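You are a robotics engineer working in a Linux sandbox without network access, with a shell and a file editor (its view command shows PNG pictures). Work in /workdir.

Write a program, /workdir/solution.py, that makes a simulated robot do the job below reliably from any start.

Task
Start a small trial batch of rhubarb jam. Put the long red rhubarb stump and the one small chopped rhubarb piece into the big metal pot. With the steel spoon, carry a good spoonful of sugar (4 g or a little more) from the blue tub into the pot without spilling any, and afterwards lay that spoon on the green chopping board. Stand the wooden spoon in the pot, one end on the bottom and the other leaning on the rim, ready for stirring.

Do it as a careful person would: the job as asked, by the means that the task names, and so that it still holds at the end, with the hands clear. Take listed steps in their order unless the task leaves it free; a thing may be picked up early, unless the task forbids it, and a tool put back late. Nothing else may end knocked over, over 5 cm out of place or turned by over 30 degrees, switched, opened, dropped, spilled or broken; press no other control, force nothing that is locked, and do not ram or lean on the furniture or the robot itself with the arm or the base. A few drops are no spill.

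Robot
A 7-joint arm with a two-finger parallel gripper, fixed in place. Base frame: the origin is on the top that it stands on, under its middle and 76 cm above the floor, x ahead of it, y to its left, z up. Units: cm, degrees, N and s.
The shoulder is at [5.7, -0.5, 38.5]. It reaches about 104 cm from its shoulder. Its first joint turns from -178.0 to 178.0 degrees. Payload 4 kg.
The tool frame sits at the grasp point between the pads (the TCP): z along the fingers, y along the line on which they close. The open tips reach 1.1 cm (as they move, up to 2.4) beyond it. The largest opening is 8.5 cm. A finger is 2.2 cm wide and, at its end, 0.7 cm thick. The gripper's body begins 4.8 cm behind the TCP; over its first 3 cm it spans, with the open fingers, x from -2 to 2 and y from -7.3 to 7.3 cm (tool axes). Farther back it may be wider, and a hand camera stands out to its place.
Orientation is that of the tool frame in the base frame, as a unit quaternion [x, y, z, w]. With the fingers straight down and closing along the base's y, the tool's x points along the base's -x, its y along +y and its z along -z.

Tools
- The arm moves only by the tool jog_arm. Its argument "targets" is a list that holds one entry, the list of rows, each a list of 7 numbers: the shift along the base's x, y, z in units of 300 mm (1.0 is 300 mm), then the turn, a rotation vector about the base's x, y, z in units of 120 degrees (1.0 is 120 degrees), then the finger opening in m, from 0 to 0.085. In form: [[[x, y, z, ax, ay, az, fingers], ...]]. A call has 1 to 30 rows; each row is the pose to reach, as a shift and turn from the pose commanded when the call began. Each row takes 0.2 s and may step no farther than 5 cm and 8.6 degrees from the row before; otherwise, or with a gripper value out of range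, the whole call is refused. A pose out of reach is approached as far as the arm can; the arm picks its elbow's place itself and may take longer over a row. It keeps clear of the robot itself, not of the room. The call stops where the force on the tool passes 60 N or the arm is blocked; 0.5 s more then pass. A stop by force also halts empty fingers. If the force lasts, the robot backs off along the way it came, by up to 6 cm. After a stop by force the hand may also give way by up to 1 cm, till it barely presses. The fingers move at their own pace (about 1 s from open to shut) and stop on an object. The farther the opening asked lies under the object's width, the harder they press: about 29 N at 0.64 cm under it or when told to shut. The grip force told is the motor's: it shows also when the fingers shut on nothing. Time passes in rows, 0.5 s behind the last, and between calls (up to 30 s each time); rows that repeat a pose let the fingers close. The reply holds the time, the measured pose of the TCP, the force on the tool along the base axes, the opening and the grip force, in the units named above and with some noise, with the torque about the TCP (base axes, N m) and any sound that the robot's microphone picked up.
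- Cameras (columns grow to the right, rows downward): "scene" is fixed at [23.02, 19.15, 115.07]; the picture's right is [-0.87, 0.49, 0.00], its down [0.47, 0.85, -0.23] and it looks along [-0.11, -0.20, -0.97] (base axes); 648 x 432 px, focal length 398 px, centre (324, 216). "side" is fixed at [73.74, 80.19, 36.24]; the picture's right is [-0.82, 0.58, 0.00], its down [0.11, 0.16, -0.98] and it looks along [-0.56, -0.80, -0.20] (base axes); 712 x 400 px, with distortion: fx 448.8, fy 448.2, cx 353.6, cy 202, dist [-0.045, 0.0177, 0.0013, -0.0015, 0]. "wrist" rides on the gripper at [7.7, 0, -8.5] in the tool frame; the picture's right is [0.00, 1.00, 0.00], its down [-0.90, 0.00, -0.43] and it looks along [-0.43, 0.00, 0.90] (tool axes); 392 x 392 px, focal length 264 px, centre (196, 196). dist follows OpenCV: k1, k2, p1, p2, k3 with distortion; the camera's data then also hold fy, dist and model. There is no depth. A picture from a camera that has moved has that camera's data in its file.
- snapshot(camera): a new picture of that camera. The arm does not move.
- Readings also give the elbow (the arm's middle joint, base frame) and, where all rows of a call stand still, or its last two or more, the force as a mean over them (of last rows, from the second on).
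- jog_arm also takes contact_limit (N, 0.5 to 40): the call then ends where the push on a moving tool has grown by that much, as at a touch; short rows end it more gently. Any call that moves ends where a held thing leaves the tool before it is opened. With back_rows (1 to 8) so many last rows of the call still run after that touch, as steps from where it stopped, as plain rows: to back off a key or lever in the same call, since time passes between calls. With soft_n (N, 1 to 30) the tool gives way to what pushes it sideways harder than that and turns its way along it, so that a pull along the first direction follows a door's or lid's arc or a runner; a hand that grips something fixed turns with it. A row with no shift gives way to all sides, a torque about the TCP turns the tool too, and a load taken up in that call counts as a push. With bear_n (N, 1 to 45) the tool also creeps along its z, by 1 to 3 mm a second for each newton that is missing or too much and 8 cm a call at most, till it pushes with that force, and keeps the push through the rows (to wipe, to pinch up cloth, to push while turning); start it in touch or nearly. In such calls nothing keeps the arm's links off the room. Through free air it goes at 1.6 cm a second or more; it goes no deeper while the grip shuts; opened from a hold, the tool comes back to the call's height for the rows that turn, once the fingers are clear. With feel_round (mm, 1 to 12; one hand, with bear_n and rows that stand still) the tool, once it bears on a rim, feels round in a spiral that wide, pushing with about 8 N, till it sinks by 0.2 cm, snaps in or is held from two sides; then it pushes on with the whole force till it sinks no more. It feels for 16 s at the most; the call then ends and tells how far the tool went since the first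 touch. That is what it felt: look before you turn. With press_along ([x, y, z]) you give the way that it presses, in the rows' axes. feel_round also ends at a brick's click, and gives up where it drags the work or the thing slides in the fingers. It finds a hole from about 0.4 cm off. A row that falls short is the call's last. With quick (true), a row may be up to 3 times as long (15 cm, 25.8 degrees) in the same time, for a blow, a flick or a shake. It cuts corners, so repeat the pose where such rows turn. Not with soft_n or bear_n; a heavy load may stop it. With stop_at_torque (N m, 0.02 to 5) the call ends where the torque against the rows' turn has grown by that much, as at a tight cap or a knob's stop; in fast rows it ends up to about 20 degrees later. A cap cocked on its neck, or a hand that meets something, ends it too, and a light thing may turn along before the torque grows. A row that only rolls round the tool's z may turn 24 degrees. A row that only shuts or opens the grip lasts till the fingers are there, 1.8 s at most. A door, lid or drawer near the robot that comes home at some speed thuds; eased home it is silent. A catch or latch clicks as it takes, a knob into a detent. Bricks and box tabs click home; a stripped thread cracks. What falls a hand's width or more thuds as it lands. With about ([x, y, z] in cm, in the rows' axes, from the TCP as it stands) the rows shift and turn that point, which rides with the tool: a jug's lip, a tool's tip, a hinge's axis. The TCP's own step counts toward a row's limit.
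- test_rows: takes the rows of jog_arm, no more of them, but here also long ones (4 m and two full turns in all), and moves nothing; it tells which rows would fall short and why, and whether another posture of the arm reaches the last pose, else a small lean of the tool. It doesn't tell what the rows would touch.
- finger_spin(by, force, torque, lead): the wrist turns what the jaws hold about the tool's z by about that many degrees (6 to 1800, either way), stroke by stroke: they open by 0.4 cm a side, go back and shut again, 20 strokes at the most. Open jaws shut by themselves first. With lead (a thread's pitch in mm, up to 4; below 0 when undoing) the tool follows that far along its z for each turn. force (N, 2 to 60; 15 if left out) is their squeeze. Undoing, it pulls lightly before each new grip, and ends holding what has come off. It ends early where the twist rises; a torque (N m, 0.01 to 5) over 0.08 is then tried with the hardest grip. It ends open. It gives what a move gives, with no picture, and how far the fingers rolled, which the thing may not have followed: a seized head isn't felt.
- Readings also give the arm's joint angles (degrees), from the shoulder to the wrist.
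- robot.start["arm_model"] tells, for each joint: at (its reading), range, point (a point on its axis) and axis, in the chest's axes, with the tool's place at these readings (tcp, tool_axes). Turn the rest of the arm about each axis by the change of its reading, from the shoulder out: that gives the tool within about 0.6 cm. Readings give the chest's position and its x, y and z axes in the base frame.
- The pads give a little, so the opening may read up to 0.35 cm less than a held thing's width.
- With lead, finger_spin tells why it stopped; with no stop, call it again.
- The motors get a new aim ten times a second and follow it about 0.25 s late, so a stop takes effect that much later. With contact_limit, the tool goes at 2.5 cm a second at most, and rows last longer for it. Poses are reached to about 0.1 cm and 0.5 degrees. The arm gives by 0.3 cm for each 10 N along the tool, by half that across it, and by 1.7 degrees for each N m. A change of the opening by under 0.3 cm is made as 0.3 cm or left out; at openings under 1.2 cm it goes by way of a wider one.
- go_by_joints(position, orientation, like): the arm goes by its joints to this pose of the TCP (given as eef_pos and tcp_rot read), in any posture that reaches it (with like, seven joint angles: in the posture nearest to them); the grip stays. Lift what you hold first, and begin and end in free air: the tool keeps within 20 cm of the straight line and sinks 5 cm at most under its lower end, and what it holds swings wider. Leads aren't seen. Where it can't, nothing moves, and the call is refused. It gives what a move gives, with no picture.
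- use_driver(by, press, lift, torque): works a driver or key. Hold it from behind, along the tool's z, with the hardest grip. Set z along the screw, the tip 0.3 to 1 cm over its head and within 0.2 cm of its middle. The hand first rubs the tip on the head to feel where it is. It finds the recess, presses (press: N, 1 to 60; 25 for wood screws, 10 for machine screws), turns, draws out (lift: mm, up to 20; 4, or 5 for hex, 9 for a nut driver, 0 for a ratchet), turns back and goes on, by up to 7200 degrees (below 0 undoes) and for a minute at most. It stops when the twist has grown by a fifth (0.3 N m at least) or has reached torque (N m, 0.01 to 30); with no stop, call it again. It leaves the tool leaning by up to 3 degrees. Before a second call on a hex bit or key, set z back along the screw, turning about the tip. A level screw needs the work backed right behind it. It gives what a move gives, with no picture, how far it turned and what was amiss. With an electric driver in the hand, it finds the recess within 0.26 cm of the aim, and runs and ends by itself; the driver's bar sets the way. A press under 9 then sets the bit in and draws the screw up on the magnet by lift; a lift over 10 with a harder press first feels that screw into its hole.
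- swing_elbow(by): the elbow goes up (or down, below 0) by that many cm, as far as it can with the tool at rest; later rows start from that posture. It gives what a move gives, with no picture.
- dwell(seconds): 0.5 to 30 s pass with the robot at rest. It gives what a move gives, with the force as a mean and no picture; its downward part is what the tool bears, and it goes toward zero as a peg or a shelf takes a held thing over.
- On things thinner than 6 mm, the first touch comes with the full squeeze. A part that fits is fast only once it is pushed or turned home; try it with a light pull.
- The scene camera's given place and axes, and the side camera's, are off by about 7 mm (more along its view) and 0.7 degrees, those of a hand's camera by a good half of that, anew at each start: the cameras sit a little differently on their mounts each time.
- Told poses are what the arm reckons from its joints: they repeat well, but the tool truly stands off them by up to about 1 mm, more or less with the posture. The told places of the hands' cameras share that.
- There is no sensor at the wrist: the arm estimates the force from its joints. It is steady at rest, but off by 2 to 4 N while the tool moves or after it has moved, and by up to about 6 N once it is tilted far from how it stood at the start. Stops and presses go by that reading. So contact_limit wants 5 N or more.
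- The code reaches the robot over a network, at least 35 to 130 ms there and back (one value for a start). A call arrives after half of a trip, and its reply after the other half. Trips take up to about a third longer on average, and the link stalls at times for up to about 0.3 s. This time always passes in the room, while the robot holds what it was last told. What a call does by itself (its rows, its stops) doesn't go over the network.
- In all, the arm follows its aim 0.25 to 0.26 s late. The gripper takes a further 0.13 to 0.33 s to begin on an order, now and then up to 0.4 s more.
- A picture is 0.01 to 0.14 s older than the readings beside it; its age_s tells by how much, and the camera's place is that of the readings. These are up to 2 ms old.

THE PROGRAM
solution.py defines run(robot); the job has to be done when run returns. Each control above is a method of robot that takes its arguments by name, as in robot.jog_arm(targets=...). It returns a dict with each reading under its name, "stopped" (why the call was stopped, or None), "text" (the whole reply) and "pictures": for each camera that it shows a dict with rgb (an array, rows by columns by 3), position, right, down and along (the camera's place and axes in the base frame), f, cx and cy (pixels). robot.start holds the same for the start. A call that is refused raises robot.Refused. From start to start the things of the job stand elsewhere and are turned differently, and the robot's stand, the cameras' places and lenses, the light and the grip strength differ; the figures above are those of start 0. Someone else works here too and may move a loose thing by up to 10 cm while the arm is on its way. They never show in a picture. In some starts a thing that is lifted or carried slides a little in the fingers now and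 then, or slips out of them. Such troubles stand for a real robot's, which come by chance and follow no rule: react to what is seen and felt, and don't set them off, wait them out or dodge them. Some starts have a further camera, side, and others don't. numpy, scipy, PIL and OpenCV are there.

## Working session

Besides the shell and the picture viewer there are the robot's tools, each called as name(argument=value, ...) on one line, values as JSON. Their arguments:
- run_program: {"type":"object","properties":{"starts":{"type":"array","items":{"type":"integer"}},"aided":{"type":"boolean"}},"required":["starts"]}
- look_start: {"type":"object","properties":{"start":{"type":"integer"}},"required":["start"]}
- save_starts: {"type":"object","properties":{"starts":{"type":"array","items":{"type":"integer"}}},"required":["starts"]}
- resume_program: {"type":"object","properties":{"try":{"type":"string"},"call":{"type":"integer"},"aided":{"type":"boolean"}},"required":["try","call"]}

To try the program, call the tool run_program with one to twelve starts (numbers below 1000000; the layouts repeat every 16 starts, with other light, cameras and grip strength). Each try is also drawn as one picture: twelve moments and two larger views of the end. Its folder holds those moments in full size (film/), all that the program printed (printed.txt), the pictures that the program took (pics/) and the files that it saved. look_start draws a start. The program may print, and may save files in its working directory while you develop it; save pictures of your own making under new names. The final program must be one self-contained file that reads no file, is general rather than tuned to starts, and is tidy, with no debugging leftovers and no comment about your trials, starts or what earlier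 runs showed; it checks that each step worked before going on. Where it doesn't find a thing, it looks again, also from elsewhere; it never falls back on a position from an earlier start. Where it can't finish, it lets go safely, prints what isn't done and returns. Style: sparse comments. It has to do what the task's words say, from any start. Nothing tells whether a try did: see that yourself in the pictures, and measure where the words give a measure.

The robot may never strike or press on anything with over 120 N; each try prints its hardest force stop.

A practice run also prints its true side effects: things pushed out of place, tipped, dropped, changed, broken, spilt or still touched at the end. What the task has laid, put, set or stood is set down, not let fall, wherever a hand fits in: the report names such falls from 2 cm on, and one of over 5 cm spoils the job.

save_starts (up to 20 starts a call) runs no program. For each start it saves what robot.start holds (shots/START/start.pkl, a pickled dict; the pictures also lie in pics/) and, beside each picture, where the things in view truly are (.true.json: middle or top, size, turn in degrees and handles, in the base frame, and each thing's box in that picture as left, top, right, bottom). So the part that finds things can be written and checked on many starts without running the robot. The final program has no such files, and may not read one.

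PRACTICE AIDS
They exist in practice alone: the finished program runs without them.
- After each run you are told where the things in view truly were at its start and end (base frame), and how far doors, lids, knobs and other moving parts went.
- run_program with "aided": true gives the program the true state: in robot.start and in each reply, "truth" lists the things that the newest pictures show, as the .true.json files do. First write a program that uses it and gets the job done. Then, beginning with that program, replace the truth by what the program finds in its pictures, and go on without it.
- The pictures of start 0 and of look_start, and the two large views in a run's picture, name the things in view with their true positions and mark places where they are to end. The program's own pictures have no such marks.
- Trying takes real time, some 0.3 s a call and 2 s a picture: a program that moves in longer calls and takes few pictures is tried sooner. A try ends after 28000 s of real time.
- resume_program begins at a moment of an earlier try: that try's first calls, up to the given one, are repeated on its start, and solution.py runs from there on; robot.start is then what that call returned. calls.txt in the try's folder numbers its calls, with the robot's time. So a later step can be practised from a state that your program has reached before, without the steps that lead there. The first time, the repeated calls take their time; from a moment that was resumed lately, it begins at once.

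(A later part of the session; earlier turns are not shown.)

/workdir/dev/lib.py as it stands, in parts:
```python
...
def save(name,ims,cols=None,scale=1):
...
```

run_program(starts=[189,190,191,192,193,194,195,196,197,198,199,200], aided=true)

```text
start 189: the program ran to its end; ended at 298 s after 145 calls; force stops 0; side effects: spilled 8 ml or g; spilled 8 ml, and the words allow no drop; dessert spoon is still touched; something was spilt; picture: runs/052_start189/film.png
truly, at the start (base frame, cm): rhubarb stump middle [40.0, 28.3, 1.7], turned -76.0 degrees; stock pot middle [33.0, -4.0, 8.0], turned -45.0 degrees; rhubarb piece middle [32.2, 34.3, 1.6], turned -55.0 degrees; spoon middle [7.7, 35.7, 0.9], turned -128.0 degrees; sugar tub middle [18.0, -20.0, 7.3], turned -90.0 degrees; chopping board middle [32.6, 37.9, 0.4], turned -89.0 degrees; wooden spoon middle [32.0, 18.0, 0.8], turned 0.0 degrees; pot top [33.0, -4.0, 0.5], turned -45.0 degrees; rhubarb stalk middle [22.1, 67.8, 26.8], turned -81.0 degrees; rhubarb stalk middle [29.8, 63.7, 20.2], turned -89.0 degrees; rhubarb stalk middle [20.4, 65.2, 19.9], turned -140.0 degrees; rhubarb stalk middle [17.3, 69.8, 19.9], turned 171.0 degrees; rhubarb stalk middle [26.2, 72.6, 23.6], turned -17.0 degrees; rhubarb stalk middle [31.3, 72.0, 24.1], turned -28.0 degrees; rhubarb stalk middle [23.9, 63.9, 14.2], turned -85.0 degrees; rhubarb stalk middle [16.0, 72.0, 22.8], turned -92.0 degrees
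truly, at the end (base frame, cm): rhubarb stump middle [40.0, 28.3, 1.7], turned -76.0 degrees; stock pot middle [33.0, -4.0, 8.0], turned -45.0 degrees; rhubarb piece middle [32.2, 34.3, 1.6], turned -55.0 degrees; spoon middle [12.0, -23.5, 24.6], turned 30.0 degrees; sugar tub middle [18.0, -20.0, 7.3], turned -90.0 degrees; chopping board middle [32.6, 37.9, 0.4], turned -89.0 degrees; wooden spoon middle [32.0, 18.0, 0.8], turned 0.0 degrees; pot top [33.0, -4.0, 0.5], turned -45.0 degrees
truly, parts that move: shutter button slides from 0 (shut) to 2 (open) mm: -0 at the start, -0 to -0 on the way, -0 at the end
setback: the steel spoon has been moved
about 5.2 g; pitch 46 moved 0.00 total 0.00
about 6.3 g; pitch 46 moved 0.00 total 0.00
about 4.9 g; pitch 46 moved 0.00 total 0.00
about 7.0 g; pitch 46 moved 0.00 total 0.00

start 190: the program ran to its end; ended at 259 s after 119 calls; force stops 0; side effects: spilled 8 ml or g; spilled 8 ml, and the words allow no drop; dessert spoon is still touched; something was spilt; picture: runs/052_start190/film.png
truly, at the start (base frame, cm): rhubarb stump middle [40.0, 23.3, 1.7], turned -76.0 degrees; stock pot middle [33.0, -9.0, 8.0], turned -45.0 degrees; rhubarb piece middle [32.2, 29.3, 1.6], turned -55.0 degrees; spoon middle [5.0, 39.7, 0.9], turned 176.0 degrees; sugar tub middle [18.0, -25.0, 7.3], turned -90.0 degrees; chopping board middle [32.6, 32.9, 0.4], turned -89.0 degrees; wooden spoon middle [32.0, 13.0, 0.8], turned 0.0 degrees; pot top [33.0, -9.0, 0.5], turned -45.0 degrees
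truly, at the end (base frame, cm): rhubarb stump middle [40.0, 23.3, 1.7], turned -76.0 degrees; stock pot middle [33.0, -9.0, 8.0], turned -45.0 degrees; rhubarb piece middle [32.2, 29.3, 1.6], turned -55.0 degrees; spoon middle [22.9, -20.3, 24.7], turned -135.0 degrees; sugar tub middle [18.0, -25.0, 7.3], turned -90.0 degrees; chopping board middle [32.6, 32.9, 0.4], turned -89.0 degrees; wooden spoon middle [32.0, 13.0, 0.8], turned 0.0 degrees; pot top [33.0, -9.0, 0.5], turned -45.0 degrees
truly, parts that move: shutter button slides from 0 (shut) to 2 (open) mm: -0 at the start, -0 to -0 on the way, -0 at the end; bucket handle turns from 0 (shut) to 251 (open) degrees: -0 at the start, -0 to -0 on the way, -0 at the end
about 5.8 g; pitch 46 moved 0.00 total 0.05
about 6.5 g; pitch 46 moved 0.00 total 0.05
about 7.2 g; pitch 46 moved 0.00 total 0.05
about 7.3 g; pitch 46 moved 0.00 total 0.05

start 191: the program ran to its end; ended at 263 s after 126 calls; force stops 0; side effects: spilled 6 ml or g; spilled 6 ml, and the words allow no drop; dessert spoon is still touched; something was spilt; picture: runs/052_start191/film.png
truly, at the start (base frame, cm): rhubarb stump middle [40.0, 18.3, 1.7], turned -76.0 degrees; stock pot middle [33.0, -14.0, 8.0], turned -45.0 degrees; rhubarb piece middle [32.2, 24.3, 1.6], turned -55.0 degrees; spoon middle [4.0, 31.1, 0.9], turned -33.0 degrees; sugar tub middle [18.0, -30.0, 7.3], turned -90.0 degrees; chopping board middle [32.6, 27.9, 0.4], turned -89.0 degrees; wooden spoon middle [32.0, 8.0, 0.8], turned 0.0 degrees; pot top [33.0, -14.0, 0.5], turned -45.0 degrees
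truly, at the end (base frame, cm): rhubarb stump middle [40.0, 18.3, 1.7], turned -76.0 degrees; stock pot middle [33.0, -14.0, 8.0], turned -45.0 degrees; rhubarb piece middle [32.2, 24.3, 1.6], turned -55.0 degrees; spoon middle [12.9, -34.9, 24.6], turned 45.0 degrees; sugar tub middle [18.0, -30.0, 7.3], turned -90.0 degrees; chopping board middle [32.6, 27.9, 0.4], turned -89.0 degrees; wooden spoon middle [32.0, 8.0, 0.8], turned 0.0 degrees; pot top [33.0, -14.0, 0.5], turned -45.0 degrees
truly, parts that move: shutter button slides from 0 (shut) to 2 (open) mm: -0 at the start, -0 to -0 on the way, -0 at the end; bucket handle turns from 0 (shut) to 251 (open) degrees: -0 at the start, -0 to -0 on the way, -0 at the end
setback: the steel spoon has been moved
about 7.0 g; pitch 46 moved 0.66 total 0.66
about 3.4 g; pitch 46 moved 0.54 total 1.19
about 6.5 g; pitch 46 moved 0.04 total 1.11
about 5.6 g; pitch 46 moved 0.37 total 1.57

start 192: the program ran to its end; ended at 221 s after 103 calls; force stops 0; side effects: spilled 6 ml or g; spilled 6 ml, and the words allow no drop; dessert spoon is still touched; something was spilt; picture: runs/052_start192/film.png
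truly, at the start (base frame, cm): rhubarb stump middle [40.0, 18.3, 1.7], turned -76.0 degrees; stock pot middle [33.0, -14.0, 8.0], turned -45.0 degrees; rhubarb piece middle [32.2, 24.3, 1.6], turned -55.0 degrees; spoon middle [-4.0, 26.6, 0.9], turned -90.0 degrees; sugar tub middle [18.0, -30.0, 7.3], turned -90.0 degrees; chopping board middle [32.6, 27.9, 0.4], turned -89.0 degrees; wooden spoon middle [32.0, 8.0, 0.8], turned 0.0 degrees; pot top [33.0, -14.0, 0.5], turned -45.0 degrees
truly, at the end (base frame, cm): rhubarb stump middle [40.0, 18.3, 1.7], turned -76.0 degrees; stock pot middle [33.0, -14.0, 8.0], turned -45.0 degrees; rhubarb piece middle [32.2, 24.3, 1.6], turned -55.0 degrees; spoon middle [13.0, -35.1, 24.7], turned 45.0 degrees; sugar tub middle [18.0, -30.0, 7.3], turned -90.0 degrees; chopping board middle [32.6, 27.9, 0.4], turned -89.0 degrees; wooden spoon middle [32.0, 8.0, 0.8], turned 0.0 degrees; pot top [33.0, -14.0, 0.5], turned -45.0 degrees
truly, parts that move: shutter button slides from 0 (shut) to 2 (open) mm: -0 at the start, -0 to -0 on the way, -0 at the end; bucket handle turns from 0 (shut) to 251 (open) degrees: -0 at the start, -0 to -0 on the way, -0 at the end
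about 6.1 g; pitch 46 moved 0.00 total 0.02
about 3.8 g; pitch 46 moved 0.00 total 0.02
about 6.2 g; pitch 46 moved 0.00 total 0.02
about 5.2 g; pitch 46 moved 0.00 total 0.02

start 193: the program ran to its end; ended at 239 s after 118 calls; force stops 0; side effects: dessert spoon tipped; dessert spoon is still touched; picture: runs/052_start193/film.png
truly, at the start (base frame, cm): rhubarb stump middle [40.0, 28.3, 1.7], turned -76.0 degrees; stock pot middle [33.0, -4.0, 8.0], turned -45.0 degrees; rhubarb piece middle [32.2, 34.3, 1.6], turned -55.0 degrees; spoon middle [5.4, 27.1, 0.9], turned 71.0 degrees; sugar tub middle [18.0, -20.0, 7.3], turned -90.0 degrees; chopping board middle [32.6, 37.9, 0.4], turned -89.0 degrees; wooden spoon middle [32.0, 18.0, 0.8], turned 0.0 degrees; pot top [33.0, -4.0, 0.5], turned -45.0 degrees
truly, at the end (base frame, cm): rhubarb stump middle [40.0, 28.3, 1.7], turned -76.0 degrees; stock pot middle [33.0, -4.0, 8.0], turned -45.0 degrees; rhubarb piece middle [32.2, 34.3, 1.6], turned -55.0 degrees; spoon middle [13.1, -24.9, 24.5], turned 39.0 degrees; sugar tub middle [18.0, -20.0, 7.3], turned -90.0 degrees; chopping board middle [32.6, 37.9, 0.4], turned -89.0 degrees; wooden spoon middle [32.0, 18.0, 0.8], turned 0.0 degrees; pot top [33.0, -4.0, 0.5], turned -45.0 degrees
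truly, parts that move: shutter button slides from 0 (shut) to 2 (open) mm: -0 at the start, -0 to -0 on the way, -0 at the end; bucket handle turns from 0 (shut) to 251 (open) degrees: -0 at the start, -0 to -0 on the way, -0 at the end
setback: the steel spoon slipped out of the fingers
about 5.0 g; pitch 46 moved 0.00 total 0.40
about 0.9 g; pitch 46 moved 1.92 total 1.65

start 194: the program ran to its end; ended at 242 s after 127 calls; force stops 0; side effects: dessert spoon tipped; dessert spoon is still touched; picture: runs/052_start194/film.png
truly, at the start (base frame, cm): rhubarb stump middle [40.0, 23.3, 1.7], turned -76.0 degrees; stock pot middle [33.0, -9.0, 8.0], turned -45.0 degrees; rhubarb piece middle [32.2, 29.3, 1.6], turned -55.0 degrees; spoon middle [5.0, 32.2, 0.9], turned -132.0 degrees; sugar tub middle [18.0, -25.0, 7.3], turned -90.0 degrees; chopping board middle [32.6, 32.9, 0.4], turned -89.0 degrees; wooden spoon middle [32.0, 13.0, 0.8], turned 0.0 degrees; pot top [33.0, -9.0, 0.5], turned -45.0 degrees
truly, at the end (base frame, cm): rhubarb stump middle [40.0, 23.3, 1.7], turned -76.0 degrees; stock pot middle [33.0, -9.0, 8.0], turned -45.0 degrees; rhubarb piece middle [32.2, 29.3, 1.6], turned -55.0 degrees; spoon middle [21.4, -19.7, 25.3], turned -111.0 degrees; sugar tub middle [18.0, -25.0, 7.3], turned -90.0 degrees; chopping board middle [32.6, 32.9, 0.4], turned -89.0 degrees; wooden spoon middle [32.0, 13.0, 0.8], turned 0.0 degrees; pot top [33.0, -9.0, 0.5], turned -45.0 degrees
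truly, parts that move: shutter button slides from 0 (shut) to 2 (open) mm: -0 at the start, -0 to -0 on the way, -0 at the end
setback: the steel spoon slipped out of the fingers
setback: the steel spoon slipped out of the fingers
about 2.5 g; pitch 46 moved 2.88 total 3.89

start 195: the program ran to its end; ended at 289 s after 133 calls; force stops 0; side effects: spilled 5 ml or g; spilled 5 ml, and the words allow no drop; dessert spoon is still touched; something was spilt; picture: runs/052_start195/film.png
truly, at the start (base frame, cm): rhubarb stump middle [40.0, 23.3, 1.7], turned -76.0 degrees; stock pot middle [33.0, -9.0, 8.0], turned -45.0 degrees; rhubarb piece middle [32.2, 29.3, 1.6], turned -55.0 degrees; spoon middle [6.2, 27.6, 0.9], turned -83.0 degrees; sugar tub middle [18.0, -25.0, 7.3], turned -90.0 degrees; chopping board middle [32.6, 32.9, 0.4], turned -89.0 degrees; wooden spoon middle [32.0, 13.0, 0.8], turned 0.0 degrees; pot top [33.0, -9.0, 0.5], turned -45.0 degrees
truly, at the end (base frame, cm): rhubarb stump middle [40.0, 23.3, 1.7], turned -76.0 degrees; stock pot middle [33.0, -9.0, 8.0], turned -45.0 degrees; rhubarb piece middle [32.2, 29.3, 1.6], turned -55.0 degrees; spoon middle [23.2, -19.7, 24.4], turned -135.0 degrees; sugar tub middle [18.0, -25.0, 7.3], turned -90.0 degrees; chopping board middle [32.6, 32.9, 0.4], turned -89.0 degrees; wooden spoon middle [32.0, 13.0, 0.8], turned 0.0 degrees
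truly, parts that move: shutter button slides from 0 (shut) to 2 (open) mm: -0 at the start, -0 to -0 on the way, -0 at the end
setback: the steel spoon slipped out of the fingers
about 6.3 g; pitch 46 moved 0.02 total 0.20
about 5.5 g; pitch 46 moved 0.20 total 0.01
about 5.0 g; pitch 46 moved 0.24 total 0.24
about 4.0 g; pitch 46 moved 0.66 total 0.91

start 196: the program ran to its end; ended at 198 s after 97 calls; force stops 0; side effects: spilled 5 ml or g; spilled 5 ml, and the words allow no drop; dessert spoon is still touched; something was spilt; picture: runs/052_start196/film.png
truly, at the start (base frame, cm): rhubarb stump middle [16.7, 40.0, 1.7], turned 14.0 degrees; stock pot middle [49.0, 33.0, 8.0], turned 45.0 degrees; rhubarb piece middle [10.7, 32.2, 1.6], turned 35.0 degrees; spoon middle [22.9, 1.4, 0.9], turned -175.0 degrees; sugar tub middle [65.0, 18.0, 7.3], turned 0.0 degrees; chopping board middle [7.1, 32.6, 0.4], turned 1.0 degrees; wooden spoon middle [27.0, 32.0, 0.8], turned 90.0 degrees; pot top [49.0, 33.0, 0.5], turned 45.0 degrees
truly, at the end (base frame, cm): rhubarb stump middle [16.7, 40.0, 1.7], turned 14.0 degrees; stock pot middle [49.0, 33.0, 8.0], turned 45.0 degrees; rhubarb piece middle [10.7, 32.2, 1.6], turned 35.0 degrees; spoon middle [59.9, 23.3, 24.6], turned -45.0 degrees; sugar tub middle [65.0, 18.0, 7.3], turned 0.0 degrees; chopping board middle [7.1, 32.6, 0.4], turned 1.0 degrees; wooden spoon middle [27.0, 32.0, 0.8], turned 90.0 degrees
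truly, parts that move: shutter button slides from 0 (shut) to 2 (open) mm: -0 at the start, -0 to -0 on the way, -0 at the end
about 6.2 g; pitch 46 moved 0.05 total 0.68
about 6.7 g; pitch 46 moved 0.39 total 1.05
about 6.5 g; pitch 46 moved 0.43 total 1.56
about 5.3 g; pitch 46 moved 0.64 total 2.21

start 197: the program ran to its end; ended at 251 s after 120 calls; force stops 0; side effects: spilled 7 ml or g; spilled 7 ml, and the words allow no drop; dessert spoon is still touched; something was spilt; picture: runs/052_start197/film.png
truly, at the start (base frame, cm): rhubarb stump middle [40.0, 23.3, 1.7], turned -76.0 degrees; stock pot middle [33.0, -9.0, 8.0], turned -45.0 degrees; rhubarb piece middle [32.2, 29.3, 1.6], turned -55.0 degrees; spoon middle [10.9, 34.5, 0.9], turned 80.0 degrees; sugar tub middle [18.0, -25.0, 7.3], turned -90.0 degrees; chopping board middle [32.6, 32.9, 0.4], turned -89.0 degrees; wooden spoon middle [32.0, 13.0, 0.8], turned 0.0 degrees; pot top [33.0, -9.0, 0.5], turned -45.0 degrees
truly, at the end (base frame, cm): rhubarb stump middle [40.0, 23.3, 1.7], turned -76.0 degrees; stock pot middle [33.0, -9.0, 8.0], turned -45.0 degrees; rhubarb piece middle [32.2, 29.3, 1.6], turned -55.0 degrees; spoon middle [13.0, -29.8, 24.7], turned 45.0 degrees; sugar tub middle [18.0, -25.0, 7.3], turned -90.0 degrees; chopping board middle [32.6, 32.9, 0.4], turned -89.0 degrees; wooden spoon middle [32.0, 13.0, 0.8], turned 0.0 degrees; pot top [33.0, -9.0, 0.5], turned -45.0 degrees
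truly, parts that move: shutter button slides from 0 (shut) to 2 (open) mm: -0 at the start, -0 to -0 on the way, -0 at the end; bucket handle turns from 0 (shut) to 251 (open) degrees: -0 at the start, -0 to -0 on the way, -0 at the end
about 5.1 g; pitch 46 moved 0.00 total 0.04
about 6.7 g; pitch 46 moved 0.00 total 0.04
about 5.8 g; pitch 46 moved 0.00 total 0.04
about 5.8 g; pitch 46 moved 0.00 total 0.04

start 198: the program ran to its end; ended at 266 s after 119 calls; force stops 0; side effects: spilled 6 ml or g; spilled 6 ml, and the words allow no drop; dessert spoon is still touched; something was spilt; picture: runs/052_start198/film.png
truly, at the start (base frame, cm): rhubarb stump middle [40.0, 23.3, 1.7], turned -76.0 degrees; stock pot middle [33.0, -9.0, 8.0], turned -45.0 degrees; rhubarb piece middle [32.2, 29.3, 1.6], turned -55.0 degrees; spoon middle [13.7, 27.6, 0.9], turned -90.0 degrees; sugar tub middle [18.0, -25.0, 7.3], turned -90.0 degrees; chopping board middle [32.6, 32.9, 0.4], turned -89.0 degrees; wooden spoon middle [32.0, 13.0, 0.8], turned 0.0 degrees; pot top [33.0, -9.0, 0.5], turned -45.0 degrees
truly, at the end (base frame, cm): rhubarb stump middle [40.0, 23.3, 1.7], turned -76.0 degrees; stock pot middle [33.0, -9.0, 8.0], turned -45.0 degrees; rhubarb piece middle [32.2, 29.3, 1.6], turned -55.0 degrees; spoon middle [22.9, -19.9, 24.4], turned -135.0 degrees; sugar tub middle [18.0, -25.0, 7.3], turned -90.0 degrees; chopping board middle [32.6, 32.9, 0.4], turned -89.0 degrees; wooden spoon middle [32.0, 13.0, 0.8], turned 0.0 degrees; pot top [33.0, -9.0, 0.5], turned -45.0 degrees
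truly, parts that move: shutter button slides from 0 (shut) to 2 (open) mm: -0 at the start, -0 to -0 on the way, -0 at the end
about 4.2 g; pitch 46 moved 0.48 total 0.48
about 4.0 g; pitch 46 moved 0.48 total 0.97
about 6.4 g; pitch 46 moved 0.05 total 0.95
about 4.5 g; pitch 46 moved 0.55 total 1.53

start 199: the program ran to its end; ended at 252 s after 121 calls; force stops 0; side effects: spilled 4 ml or g; spilled 4 ml, and the words allow no drop; dessert spoon is still touched; something was spilt; picture: runs/052_start199/film.png
truly, at the start (base frame, cm): rhubarb stump middle [40.0, 23.3, 1.7], turned -76.0 degrees; stock pot middle [33.0, -9.0, 8.0], turned -45.0 degrees; rhubarb piece middle [32.2, 29.3, 1.6], turned -55.0 degrees; spoon middle [-4.9, 36.8, 0.9], turned -160.0 degrees; sugar tub middle [18.0, -25.0, 7.3], turned -90.0 degrees; chopping board middle [32.6, 32.9, 0.4], turned -89.0 degrees; wooden spoon middle [32.0, 13.0, 0.8], turned 0.0 degrees; pot top [33.0, -9.0, 0.5], turned -45.0 degrees; rhubarb stalk middle [29.8, 58.7, 20.2], turned -89.0 degrees; rhubarb stalk middle [22.1, 62.8, 26.8], turned -81.0 degrees; rhubarb stalk middle [31.3, 67.0, 24.1], turned -28.0 degrees; rhubarb stalk middle [20.4, 60.2, 19.9], turned -140.0 degrees; rhubarb stalk middle [32.3, 66.1, 20.7], turned -71.0 degrees; rhubarb stalk middle [23.9, 58.9, 14.2], turned -85.0 degrees; rhubarb stalk middle [26.2, 67.6, 23.6], turned -17.0 degrees; rhubarb stalk middle [27.3, 63.6, 14.1], turned -122.0 degrees
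truly, at the end (base frame, cm): rhubarb stump middle [40.0, 23.3, 1.7], turned -76.0 degrees; stock pot middle [33.0, -9.0, 8.0], turned -45.0 degrees; rhubarb piece middle [32.2, 29.3, 1.6], turned -55.0 degrees; spoon middle [12.9, -30.2, 24.6], turned 45.0 degrees; sugar tub middle [18.0, -25.0, 7.3], turned -90.0 degrees; chopping board middle [32.6, 32.9, 0.4], turned -89.0 degrees; wooden spoon middle [32.0, 13.0, 0.8], turned 0.0 degrees; pot top [33.0, -9.0, 0.5], turned -45.0 degrees
truly, parts that move: bucket handle turns from 0 (shut) to 251 (open) degrees: -0 at the start, -0 to -0 on the way, -0 at the end; shutter button slides from 0 (shut) to 2 (open) mm: -0 at the start, -0 to -0 on the way, -0 at the end
about 5.5 g; pitch 46 moved 0.80 total 1.31
about 5.6 g; pitch 46 moved 0.04 total 1.29
about 5.7 g; pitch 46 moved 0.69 total 1.98
about 5.0 g; pitch 46 moved 0.65 total 2.56

start 200: the program ran to its end; ended at 250 s after 117 calls; force stops 0; side effects: spilled 6 ml or g; spilled 6 ml, and the words allow no drop; dessert spoon is still touched; something was spilt; picture: runs/052_start200/film.png
truly, at the start (base frame, cm): rhubarb stump middle [40.0, 23.3, 1.7], turned -76.0 degrees; stock pot middle [33.0, -9.0, 8.0], turned -45.0 degrees; rhubarb piece middle [32.2, 29.3, 1.6], turned -55.0 degrees; spoon middle [1.6, 35.3, 0.9], turned 106.0 degrees; sugar tub middle [18.0, -25.0, 7.3], turned -90.0 degrees; chopping board middle [32.6, 32.9, 0.4], turned -89.0 degrees; wooden spoon middle [32.0, 13.0, 0.8], turned 0.0 degrees; pot top [33.0, -9.0, 0.5], turned -45.0 degrees
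truly, at the end (base frame, cm): rhubarb stump middle [40.0, 23.3, 1.7], turned -76.0 degrees; stock pot middle [33.0, -9.0, 8.0], turned -45.0 degrees; rhubarb piece middle [32.2, 29.3, 1.6], turned -55.0 degrees; spoon middle [22.7, -20.1, 24.7], turned -135.0 degrees; sugar tub middle [18.0, -25.0, 7.3], turned -90.0 degrees; chopping board middle [32.6, 32.9, 0.4], turned -89.0 degrees; wooden spoon middle [32.0, 13.0, 0.8], turned 0.0 degrees
truly, parts that move: shutter button slides from 0 (shut) to 2 (open) mm: -0 at the start, -0 to -0 on the way, -0 at the end; bucket handle turns from 0 (shut) to 251 (open) degrees: -0 at the start, -0 to -0 on the way, -0 at the end
about 4.8 g; pitch 46 moved 0.00 total 0.06
about 7.3 g; pitch 46 moved 0.00 total 0.06
about 7.4 g; pitch 46 moved 0.00 total 0.06
about 6.0 g; pitch 46 moved 0.00 total 0.06
```

```bash
cd /workdir && tail -8 runs/052_start194/shadow.txt && tail -8 runs/052_start193/shadow.txt && python3 - <<'EOF'
from PIL import Image
import glob
ims=[]
for s in (193,194):
    f=sorted(glob.glob(f'runs/052_start{s}/pics/*_wrist.png'))[-3:]
    ims+= [Image.open(x).resize((470,470)) for x in f]
W=Image.new('RGB',(470*3,940))
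for k,i in enumerate(ims): W.paste(i,(470*(k%3),470*(k//3)))
W.save('pics/pivot_052.png')
EOF
```

```text
   33/110 steel spoon     0.69 dx  0.25 dy -0.01 dz  0.60 yaw   -1.1 [0.12 0.  ]
   34/115 hold gap 0.86 change [-0.01  0.32  0.04] -0.3 roll 14 true centre [(array([-0.26, -0.04,  0.97]), 17)]
   35/119 sugar tub       0.52 dx -0.06 dy  0.02 [0.01 0.  ]
   36/120 hold gap 0.83 change [-0.92 -0.09 -0.43] 2.9 roll -3 true centre [(array([0.74, 0.12, 1.32]), 13)]
   37/126 hold gap 0.29 change [-2.7   0.87 -0.49] 8.0 roll 24 true centre [(array([3.01, 0.37, 2.43]), 80)]
   37/126 load 2.5
about 2.5 g; pitch 46 moved 2.88 total 3.89
   38/127 hold gap 0.29 change [0.06 0.01 0.09] 0.4 roll 0 true centre [(array([2.92, 0.38, 2.37]), 80)]
   34/110 hold gap 0.87 change [0. 0. 0.] -0.0 roll 0 true centre [(array([-0.03, -0.05,  0.9 ]), 4)]
   34/110 load 5.0
about 5.0 g; pitch 46 moved 0.00 total 0.40
   35/111 hold gap 0.87 change [0. 0. 0.] -0.0 roll 0 true centre [(array([-0.03, -0.05,  0.8 ]), 4)]
   36/117 hold gap 0.27 change [-1.33  1.39 -0.  ] -3.0 roll 52 true centre [(array([ 1.04, -0.7 ,  1.9 ]), 71)]
   36/117 load 0.9
about 0.9 g; pitch 46 moved 1.92 total 1.65
   37/118 hold gap 0.27 change [ 0.03 -0.    0.01] 0.6 roll 0 true centre [(array([ 1.  , -0.68,  1.9 ]), 71)]
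```

View /workdir/pics/pivot_052.png

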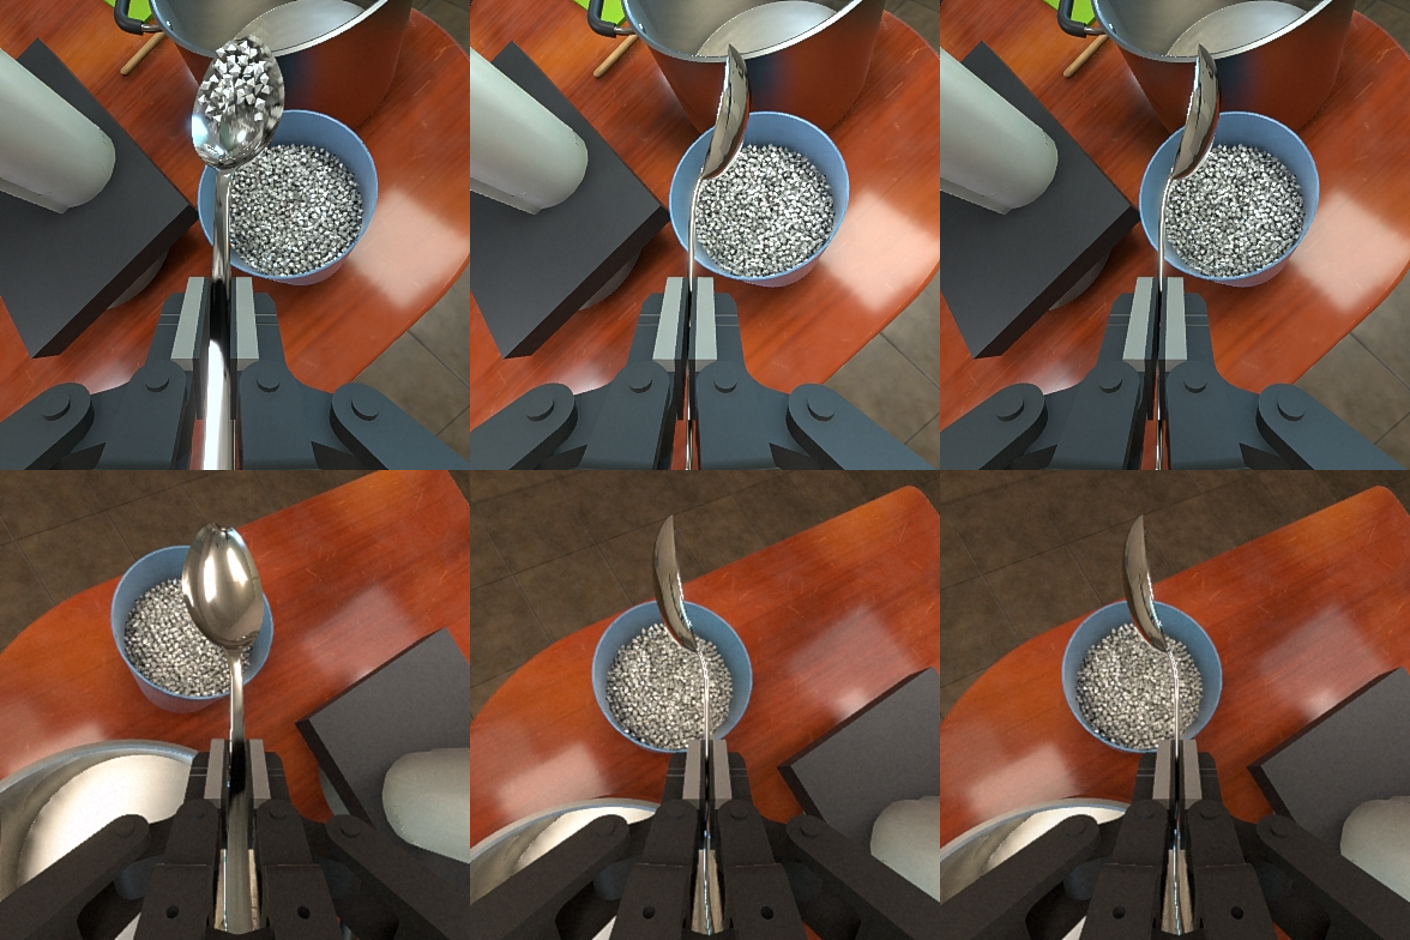

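```bash
cd /workdir && ls -t dev | head -80 | tr '\n' ' '; echo; grep -l "edge" dev/*.py | tr '\n' ' '; echo; cat dev/shadow.py
```

```text
series2_test.py sugar_lay_test.py series_test.py u13.py u12.py u11.py u10.py u9.py u8.py u7.py u6.py u5.py sg3.py weights.json data_test.py u4.py level_test.py u3.py u2.py u1.py sg2.py final_041.py loaded2.py walltest.py t62.py t61.py t60.py t59.py t58.py t57.py t56.py hs.py scoop_only.py t55.py t54.py sg.py reach.py t53.py t52.py t51.py loaded.py fallback_029.py inject.py rh.py dragtest.py build_inject.sh ed.py replay.py shadow.py mock.py t50.py t49.py crops.py t48.py where.py show.sh scores.py t47.py t46.py t45.py t44.py t43.py holds.py t31.py lib.py t42.py t41.py t40.py t39.py t38.py t37.py pick.py t36.py t35.py t34.py t33.py t32.py mkscoop.py t30.py t29.py 
dev/fallback_029.py dev/final_041.py dev/t21.py dev/t29.py dev/u10.py dev/u11.py dev/u5.py dev/u6.py dev/u7.py dev/u9.py 


import pickle, time, builtins
TRUE = {STUMP: 'rhubarb stump', PIECE: 'rhubarb piece', STEEL: 'spoon', WOOD: 'wooden spoon', POT: 'stock pot', TUB: 'sugar tub', BOARD: 'chopping board'}
def note(*a):
    with open('shadow.txt', 'a') as f: builtins.print(*a, file=f)
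def print(*a):
    note(*a)
    if not str(a[0]).startswith('done'): builtins.print(*a)
def true_pose(name, truth):
    for t in truth:
        if t['name'] == TRUE[name]:
            T = placed(t['centre'][0], t['centre'][1], t['foot_top_z'][0], t['yaw'])
            return T @ shift(0, 1.75, 0) if name == BOARD else T
def err(name,T,G):
    if T is None or G is None: return 'none'
    if name==STUMP: G=G@shift(0,.35,0)
    E=np.linalg.inv(G)@T; p={PIECE:90,BOARD:180,POT:180}.get(name,360)
    return f'dx {E[0,3]:5.2f} dy {E[1,3]:5.2f} dz {E[2,3]:5.2f} yaw {(yaw_of(E)+p/2)%p-p/2:6.1f}' if name not in (TUB,) else f'dx {T[0,3]-G[0,3]:5.2f} dy {T[1,3]-G[1,3]:5.2f}'
class Tap:
    def __init__(s, robot): s.robot, s.count = robot, 0
    def __getattr__(s, n):
        f = getattr(s.robot, n)
        if n not in ('jog_arm', 'snapshot', 'go_by_joints', 'dwell'): return f
        def g(**k):
            s.count += 1; s.last = f(**k); return s.last
        return g
class Arm(Arm):
    def __init__(self, robot, room): super().__init__(Tap(robot), room)
class Eyes(Eyes):
    def __init__(self, robot, arm, room):
        super().__init__(arm.robot, arm, room); self.log = []
        np.set_printoptions(precision=2, suppress=True, linewidth=200)
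    def dump(self):
        pickle.dump(dict(log=self.log, start=self.robot.start, off=self.offset, cast=self.cast, bare_map=None if self.bare_map is None else self.bare_map.astype(np.float32), clutter=None if self.room.clutter is None else self.room.clutter.data), open('log.pkl', 'wb'))
    def shoot(self):
        v = super().shoot(); r = self.robot.last
        t = r.get('truth', [])
        v.truth = t['things'] if isinstance(t, dict) else t
        v.entry = dict(view=r['pictures']['wrist'], pose=self.arm.pose.copy(), q=self.arm.q.copy(), call=self.robot.count, gap=self.arm.gap, truth=v.truth, held=self.arm.held, in_hand=self.arm.in_hand, as_taken=self.arm.as_taken, use=[], things=dict(self.things))
        v.k = len(self.log); self.log.append(v.entry); self.last = v; v.tag = f'  {v.k:3}/{self.robot.count:<3}'
        if v.k > 20: self.dump()
        return v
    def calibrate(self, views):
        super().calibrate(views)
        for v in views: v.entry['use'].append(('survey',))
        note('  offset', self.offset, 'cast', self.cast)
    def find(self, name, views, near=None, reach=85):
        ok = super().find(name, views, near, reach)
        for v in views: v.entry['use'].append(('find', name, near, reach))
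        note(views[-1 if len(views) == 4 else 0].tag + 'v' * (len(views) == 4), f'{name:15} {self.hunch[1]:.2f}', err(name, self.things.get(name), true_pose(name, sum([v.truth for v in views[::-1]], []))) if ok else 'NOT FOUND ' + err(name, self.hunch[0], true_pose(name, sum([v.truth for v in views[::-1]], []))), '' if near is None or not ok else np.array(apart(near, self.things[name])))
        return ok
    def check_hold(self):
        before = self.arm.in_hand
        v, T = super().check_hold()
        v.entry['use'].append(('hold',)); v.entry['fit'] = T
        E = np.linalg.inv(before) @ self.arm.in_hand
        note(v.tag, f'hold gap {self.arm.gap} change', E[:3, 3], round(np.degrees(np.arcsin(-E[2, 0])), 1), 'roll', round(np.degrees(np.arcsin(E[2, 1]))), 'true centre', [((np.linalg.inv(v.hand @ self.arm.in_hand) @ [*t['centre'], 1])[:3], t['tilt']) for t in v.truth if t['name'] == 'spoon'])
        return v, T
    def sugar_level(self, views):
        for v in views: v.entry['use'].append(('level',))
        z = super().sugar_level(views); note('  level', z)
        return z
    def sugar_on_spoon(self):
        g = super().sugar_on_spoon(); self.last.entry['use'].append(('load', g)); self.dump(); note(self.last.tag, f'load {g:.1f}')
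        return g
```

```bash
cd /workdir && cat src/b_plan.py
```

```text
class Kinematics:
    def __init__(self, start):
        model = start["arm_model"]
        chest = np.array(start["chest axes"], float).T
        origin = np.array(start["chest position"], float)
        self.zero = np.array(model["at"], float)
        self.limits = np.array(model["range"], float)
        self.points = np.array(model["point"], float) @ chest.T + origin
        axes = np.array(model["axis"], float) @ chest.T
        self.axes = axes / norm(axes)[:, None]
        self.tcp = chest @ np.array(model["tcp"], float) + origin
        self.tool = Rot.from_matrix(chest @ np.array(model["tool_axes"], float).T).as_matrix()
        self.cross = np.array([[[0, -z, y], [z, 0, -x], [-y, x, 0]] for x, y, z in self.axes])

    def forward(self, q):
        """Joint points, joint axes and tool pose for each posture."""
        a = np.radians(np.reshape(q, (-1, 7)) - self.zero)[..., None, None]
        turns = np.eye(3) + np.sin(a) * self.cross + (1 - np.cos(a)) * (self.cross @ self.cross)
        T = np.tile(np.eye(4), (len(a), 1, 1))
        R, t = T[:, :3, :3], T[:, :3, 3]
        points, axes = np.empty((2, len(a), 7, 3))
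        for j in range(7):
            points[:, j], axes[:, j] = R @ self.points[j] + t, R @ self.axes[j]
            R = R @ turns[:, j]
            t = points[:, j] - R @ self.points[j]
        T[:, :3, :3], T[:, :3, 3] = R @ self.tool, R @ self.tcp + t
        return points, axes, T

    def solve(self, q, goal, rounds):
        """Least joint motion toward the goals; also tells which were reached."""
        for _ in range(rounds):
            points, axes, T = self.forward(q)
            swing = Rot.from_matrix(goal[:, :3, :3] @ T[:, :3, :3].transpose(0, 2, 1)).as_rotvec()
            error = np.hstack([(goal[:, :3, 3] - T[:, :3, 3]) / 30, swing])
            J = np.concatenate([np.cross(axes, T[:, None, :3, 3] - points) / 30, axes], 2)
            step = J @ np.linalg.solve(J.transpose(0, 2, 1) @ J + 1e-4 * np.eye(6), error[..., None])
            q = q + np.degrees(step[..., 0]).clip(-25, 25)
        return q, norm(error) < 0.03

    def postures(self, goals):
        """Postures for each goal over a fan of elbow places, with the index of their goal."""
        shoulder, elbow, wrist = self.points[[1, 3, 5]]
        upper, fore = norm(elbow - shoulder), norm(wrist - elbow)
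        swings = np.radians([-60, -40, -20, 0, 20, 40, 60])
        index = np.repeat(np.arange(len(goals)), len(swings))
        swing = np.tile(swings, len(goals))[:, None]
        G = goals[index]
        reach = G[:, :3, 3] - G[:, :3, 2] * norm(self.tcp - wrist) - (*BASE_AXIS, shoulder[2])
        span = norm(reach).clip(upper - fore + 1, upper + fore - 0.1)[:, None]
        along = reach / norm(reach)[:, None]
        side = np.cross(along, [1e-6, 0, 1])
        side /= norm(side)[:, None]
        near = (upper ** 2 - fore ** 2 + span ** 2) / (2 * span)
        out = np.cos(swing) * np.cross(side, along) + np.sin(swing) * side
        arm = near * along + np.sqrt(upper ** 2 - near ** 2) * out
        q1, q2 = np.arctan2(arm[:, 1], arm[:, 0]), np.arccos(arm[:, 2] / upper)
        lower = Rot.from_euler("ZY", np.column_stack([q1, q2])).inv().apply(span * along - arm)
        q3, q4 = np.arctan2(lower[:, 1], lower[:, 0]), np.arccos((lower[:, 2] / fore).clip(-1, 1))
        R = (Rot.from_euler("ZY", np.column_stack([q1, q2])) * Rot.from_euler("ZY", np.column_stack([q3, q4])))
        W = R.inv().as_matrix() @ G[:, :3, :3] @ spin(2, 180)[:3, :3]
        q5, q6 = np.arctan2(W[:, 1, 2], W[:, 0, 2]), np.arccos(W[:, 2, 2].clip(-1, 1))
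        q7 = np.arctan2(W[:, 2, 1], -W[:, 2, 0])
        q = np.degrees(np.column_stack([q1, q2, -q3, q4, -q5, q6, -q7]))
        q = np.vstack([q, q * [1, -1, 1, 1, 1, 1, 1] + [180, 0, 180, 0, 0, 0, 0]])
        q = wrap(np.vstack([q, q * [1, 1, 1, 1, 1, -1, 1] + [0, 0, 0, 0, 180, 0, 180]]))
        index = np.tile(index, 4)
        keep = (abs(q[:, 2]) < 110) & (abs(q[:, 4]) < 110) & (self.slack(q) > 0)
        if not keep.any():
            return q[keep], index[keep]
        q, reached = self.solve(q[keep], goals[index[keep]], 5)
        return q[reached], index[keep][reached]

    def slack(self, q):
        room = np.minimum(q - self.limits[:, 0], self.limits[:, 1] - q)
        return (room * [1, 1, 1, 5, 1, 1, 1]).min(-1)


def hand_balls(gap):
    """The hand's body and its fingertips as balls in the tool frame."""
    body = [(0, 0, -31, 6.3), (0, 0, -26, 5), (0, 0, -21, 4.4), (0, 0, -16.5, 4.4), (0, 0, -12, 4.2),
            (0, 0, -7.8, 3.2), (8.1, 0, -9.7, 2), (5, 0, -11.2, 1.3), (5.6, 0, -15.5, 2.3), (-4.1, 0, -10.2, 2.4)]
    tips = []
    for s in (-1, 1):
        body += [(5.6, 3 * s, -15.5, 2.3), (0, 3.5 * s, -9, 2.2), (0, s * (4.1 + 0.15 * gap), -6.7, 2.2),
                 (0, s * (gap / 2 + 1.7), -3.4, 2)]
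        tips += [(x, s * (gap / 2 + 0.5), z, 0.8) for x in (-0.5, 0.5) for z in (-0.5, 1.6)]
    return np.array(body, float), np.array(tips, float)


class Room:
    """Distances to the robot's own stand and to what has been seen on the table."""

    def __init__(self):
        self.things, self.lost = {}, {}
        self.left_spots = {name: [] for name in SHAPES}
        self.clutter = None

    def lose(self, name):
        if name in self.things:
            self.lost[name] = self.things.pop(name)

    def put(self, name, T):
        if name == POT and POT in self.things:
            for content in [other for other in SHAPES if self.in_pot(other)]:
                self.things[content] = shift(T[:3, 3] - self.things[POT][:3, 3]) @ self.things[content]
        self.things[name] = T

    def in_pot(self, name):
        return name in self.things and norm(self.things[name][:2, 3] - self.things[POT][:2, 3]) < POT_R

    def on_board(self, name):
        balls = balls_of(name, np.linalg.inv(self.things[BOARD]) @ self.things[name])
        return bool((abs(balls[:, :2]) < BOARD_HALF).all())

    @staticmethod
    def post(p, xy, radius, low, high):
        out = np.stack([norm(p[..., :2] - xy) - radius, np.maximum(low - p[..., 2], p[..., 2] - high)])
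        return np.hypot(*out.clip(0)) + out.max(0).clip(None, 0)

    def to_stand(self, p):
        plate = abs(p - [0.95, 4.3, 8.4]) - [10.7, 17.6, 1.7]
        return np.min([norm(plate.clip(0)) + plate.max(-1).clip(None, 0), self.post(p, (0, 0), 11, -5, 7),
                       self.post(p, (-6, 16.5), 3, 7, 80), self.post(p, (-4, 16.5), 9, 73, 100)], 0)

    def to_column(self, p):
        return np.minimum(self.post(p, BASE_AXIS, 5.5, 7, 30), self.post(p, BASE_AXIS, 7, 27, 44))

    def to_all(self, p, ignore):
        d = [self.to_stand(p)]
        for name, T in self.things.items():
            if name == ignore or name == BOARD:
                continue
            if name in (POT, TUB):
                radius, height, taper = (POT_R, POT_H, 0) if name == POT else (TUB_R, TUB_H, 0.1)
                wall = radius - taper * (height - p[..., 2]).clip(0)
                d.append(np.hypot(norm(p[..., :2] - T[:2, 3]) - wall, (p[..., 2] - height).clip(0)) - 0.15)
            if name == POT:
                local = abs(apply(np.linalg.inv(T), p.reshape(-1, 3)).reshape(p.shape) - [0, 0, 14.6])
                d.append(norm((abs(local - [14.3, 0, 0]) - [2.7, 5, 1]).clip(0)))
            if name in SHAPES:
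                balls = balls_of(name, T)
                far, which = cKDTree(balls[:, :3]).query(p)
                d.append(far - balls[which, 3])
        if self.clutter is not None:
            d.append(self.clutter.query(p, distance_upper_bound=14)[0] - 1.0)
        return np.min(d, 0)


class Planner:
    def __init__(self, kin, room):
        self.kin, self.room = kin, room
        self.rng = np.random.default_rng(0)
        self.whim = 0

    @property
    def margin(self):
        return max(0.2, 1 - 0.4 * self.whim)

    def hand_clearance(self, T, gap, load, ignore):
        body, tips = hand_balls(gap)
        tips = tips if load is None else np.vstack([tips, load])
        balls = np.vstack([body, tips])
        p = apply(T, balls[:, :3])
        d = np.minimum(self.room.to_all(p, ignore), self.room.to_column(p)) - balls[:, 3]
        above = p[..., 2] - balls[:, 3]
        n = len(body)
        return np.minimum(np.minimum(d, above)[..., :n].min(-1), d[..., n:].min(-1) + 0.7), above.min(-1)

    def arm_clearance(self, points):
        shoulder, elbow, wrist = points[:, 1, None], points[:, 3, None], points[:, 5, None]
        upper = shoulder + np.linspace(0.25, 1, 6)[:, None] * (elbow - shoulder)
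        fore = elbow + np.linspace(0.2, 0.8, 4)[:, None] * (wrist - elbow)
        p = np.concatenate([upper, fore], 1)
        radius = np.array([5.2, 5, 5, 5, 5.5, 7, 5.5, 5, 4.8, 5])
        return (np.minimum(self.room.to_all(p, None), p[..., 2]) - radius).min(-1)

    def rank(self, options, gap, now, load=None, ignore=None, stay=False, most=250):
        """Options are (cost, key poses, note). Gives the workable ones, best first, as
        (cost, key poses, note, first posture); with stay they have to start from the posture now."""
        if not options:
            return []
        keys = np.array([o[1] for o in options])
        cost = np.array([o[0] for o in options]) + self.whim * self.rng.uniform(-1, 1, len(options))
        live = np.flatnonzero(self.hand_clearance(keys, gap, load, ignore)[0].min(1) > self.margin)
        if not len(live):
            return []
        keys = keys[live]
        poses = np.concatenate([keys[:, :1]] + [between(keys[:, k], keys[:, k + 1], 3, 10)
                                                for k in range(keys.shape[1] - 1)], 1)
        clear = self.hand_clearance(poses, gap, load, ignore)[0]
        cost = cost[live] + 1.5 * (4 - clear).clip(0).mean(1) + 0.5 * (4 - clear.min(1)).clip(0)
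        cost[clear.min(1) <= self.margin] = np.inf
        order = np.argsort(cost)[:np.isfinite(cost).sum()]
        for first in range(0, len(order), most):
            batch = order[first:first + most]
            if stay:
                start, which = np.tile(now, (len(batch), 1)), np.arange(len(batch))
            else:
                start, which = self.kin.postures(poses[batch, 0])
            which = batch[which]
            total = cost[which] + self.follow(start, poses, which)
            total += (abs(start - now) * [1, 1, 0.7, 1, 0.5, 0.7, 0.5]).sum(1) / 200
            ranked = [(total[i], keys[which[i]], options[live[which[i]]][2], start[i])
                      for i in np.argsort(total)[:np.isfinite(total).sum()]]
            if ranked:
                return ranked
        return []

    def follow(self, q, poses, which):
        """What it costs each posture to follow its poses; infinite where it can't."""
        cost = np.full(len(q), np.inf)
        live, worst = np.arange(len(q)), np.zeros(len(q))
        for k in range(poses.shape[1]):
            if not len(live):
                return cost
            new, reached = self.kin.solve(q, poses[which[live], k], 3)
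            points = self.kin.forward(new)[0]
            slack, clear, leap = self.kin.slack(new), self.arm_clearance(points), abs(new - q).max(1)
            behind = (-12 - points[:, 3, 0]).clip(0) / 3
            strain = (25 - slack).clip(0) / 12 + (5 - clear).clip(0) / 2 + (new[:, [2, 4]] ** 2).sum(1) / 9000 + behind
            strain += (leap - 18).clip(0) / 4
            good = reached & (slack > 5) & (clear > self.margin) & (leap < 32)
            q, live, worst = new[good], live[good], np.maximum(worst, strain)[good]
        cost[live] = worst
        return cost

    def judge(self, q, gap, load):
        """For each posture the clearance, the lowest point's height, how upright the hand is, and its place."""
        points, _, T = self.kin.forward(q)
        clear, low = self.hand_clearance(T, gap, load, None)
        return np.minimum(clear, self.arm_clearance(points)), low, -T[:, 2, 2], T[:, :3, 3]

    def free(self, route, gap, load, floor, margin):
        clear, low, upright, ends = self.judge(route[[0, -1]], gap, load)
        for a, b in zip(route, route[1:]):
            c, z, up, tcp = self.judge(np.linspace(a, b, int(abs(b - a).max() / 4) + 2), gap, load)
            need = np.minimum(margin, (clear - 0.3 + 0.2 * norm(tcp[:, None] - ends)).min(1))
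            if not ((c > need) & (z > min(low.min() - 0.5, floor)) & (up > upright.min() - 0.25)).all():
                return False
        return True

    def short_route(self, start, goal, gap, load):
        """Postures that keep the tool near the straight line and low, or None."""
        clear, _, _, ends = self.judge(np.array([start, goal]), gap, load)
        share = np.linspace(0, 1, 4)[:, None]
        for arch in (0, 4, 8, 13) if clear.min() > 2 else ():
            q = start + share * (goal - start)
            T = self.kin.forward(q)[2]
            T[1:3, :3, 3] = ends[0] + share[1:3] * (ends[1] - ends[0]) + (0, 0, arch)
            q, reached = self.kin.solve(q, T, 6)
            if reached.all() and self.kin.slack(q).min() > 5 and self.free(q, gap, load, CARRY_Z, 3):
                return list(q[1:])
        return None

    def route(self, start, goal, gap, load, floor):
        """Postures to pass on straight lines in joint space, or None."""
        def length(r):
            return norm(np.diff(self.kin.forward(r)[2][:, :3, 3], axis=0)).sum() + norm(np.diff(r, axis=0)).sum() / 4

        for margin, spread, count in ((3.5, 12, 1), (3.5, 25, 1), (3.5, 25, 2), (1.5, 20, 1), (1.5, 35, 2)):
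            if self.free(np.array([start, goal]), gap, load, floor, margin):
                return [goal]
            share = np.sort(self.rng.uniform(0.1, 0.9, (300, count, 1)), 1)
            vias = start + share * (goal - start) + self.rng.normal(0, spread, (300, count, 7))
            c, z, _, _ = self.judge(vias, gap, load)
            good = ((c > margin) & (z > floor)).reshape(300, count) & (self.kin.slack(vias) > 5)
            for r in sorted((np.vstack([start, v, goal]) for v in vias[good.all(1)]), key=length)[:40]:
                if self.free(r, gap, load, floor, margin):
                    return list(r[1:])
        return None


class Arm:
    def __init__(self, robot, room):
        self.robot, self.room = robot, room
        self.kin = Kinematics(robot.start)
        self.aim = OPEN
        self.held = self.in_hand = self.as_taken = None
        self.grams = 0
        self.note(robot.start)

    def note(self, reply):
        self.pose = shift(np.array(reply["eef_pos"], float))
        self.pose[:3, :3] = Rot.from_quat(reply["tcp_rot"]).as_matrix()
        self.q = np.array(reply["joint angles"], float)
        self.gap = reply["finger_gap"]
        self.stopped = reply["stopped"]
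        if self.held and self.gap < 0.25:
            name, self.held, self.grams = self.held, None, 0
            self.room.lost[name] = self.pose @ self.in_hand
            self.room.left_spots[name].append(self.room.lost[name][:2, 3])
            raise Setback(f"the {name} slipped out of the fingers")

    def call(self, control, **arguments):
        try:
            self.note(control(**arguments))
        except self.robot.Refused as refusal:
            raise Setback(f"a move was refused: {refusal}")

    @property
    def load(self):
        return balls_of(self.held, self.in_hand) if self.held else None

    @property
    def released(self):
        return min(OPEN, self.gap + 1.8)

    def send(self, poses, **options):
        rows = [[*(T[:3, 3] - self.pose[:3, 3]) / 30,
                 *Rot.from_matrix(T[:3, :3] @ self.pose[:3, :3].T).as_rotvec(degrees=True) / 120,
                 self.aim / 100] for T in poses]
        self.call(self.robot.jog_arm, targets=[np.array(rows).tolist()], **options)

    def jog(self, keys, step=2.5, turn=6.0, touch=None, gap=None):
        """Follow key poses. With touch (N) a contact ends the move; tells whether one did."""
        self.aim = gap or self.aim
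        keys = [self.pose, *keys]
        poses = np.concatenate([between(a, b, step, turn)[0] for a, b in zip(keys, keys[1:])])
        for part in np.array_split(poses, -(-len(poses) // 30)):
            self.send(part, **({"contact_limit": touch} if touch else {}))
            if self.stopped and touch:
                return True
            if self.stopped:
                raise Setback(f"the arm was stopped: {self.stopped}")
            if norm(self.pose[:3, 3] - part[-1][:3, 3]) > 1.0:
                raise Setback("the arm fell short of its aim")
        return False

    def fingers(self, gap):
        if gap != self.aim:
            self.aim = gap
            self.send([self.pose] * 3)

    def travel(self, route):
        for a, b in zip([self.q, *route], route):
            legs = int(np.ceil((abs(b - a) / [45, 45, 60, 45, 60, 45, 120]).max()))
            for q in np.linspace(a, b, legs + 1)[1:]:
                T = self.kin.forward(q)[2][0]
                self.call(self.robot.go_by_joints, position=T[:3, 3].tolist(), like=q.tolist(),
                          orientation=Rot.from_matrix(T[:3, :3]).as_quat().tolist())
                if self.stopped:
                    raise Setback(f"the arm was stopped: {self.stopped}")
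```

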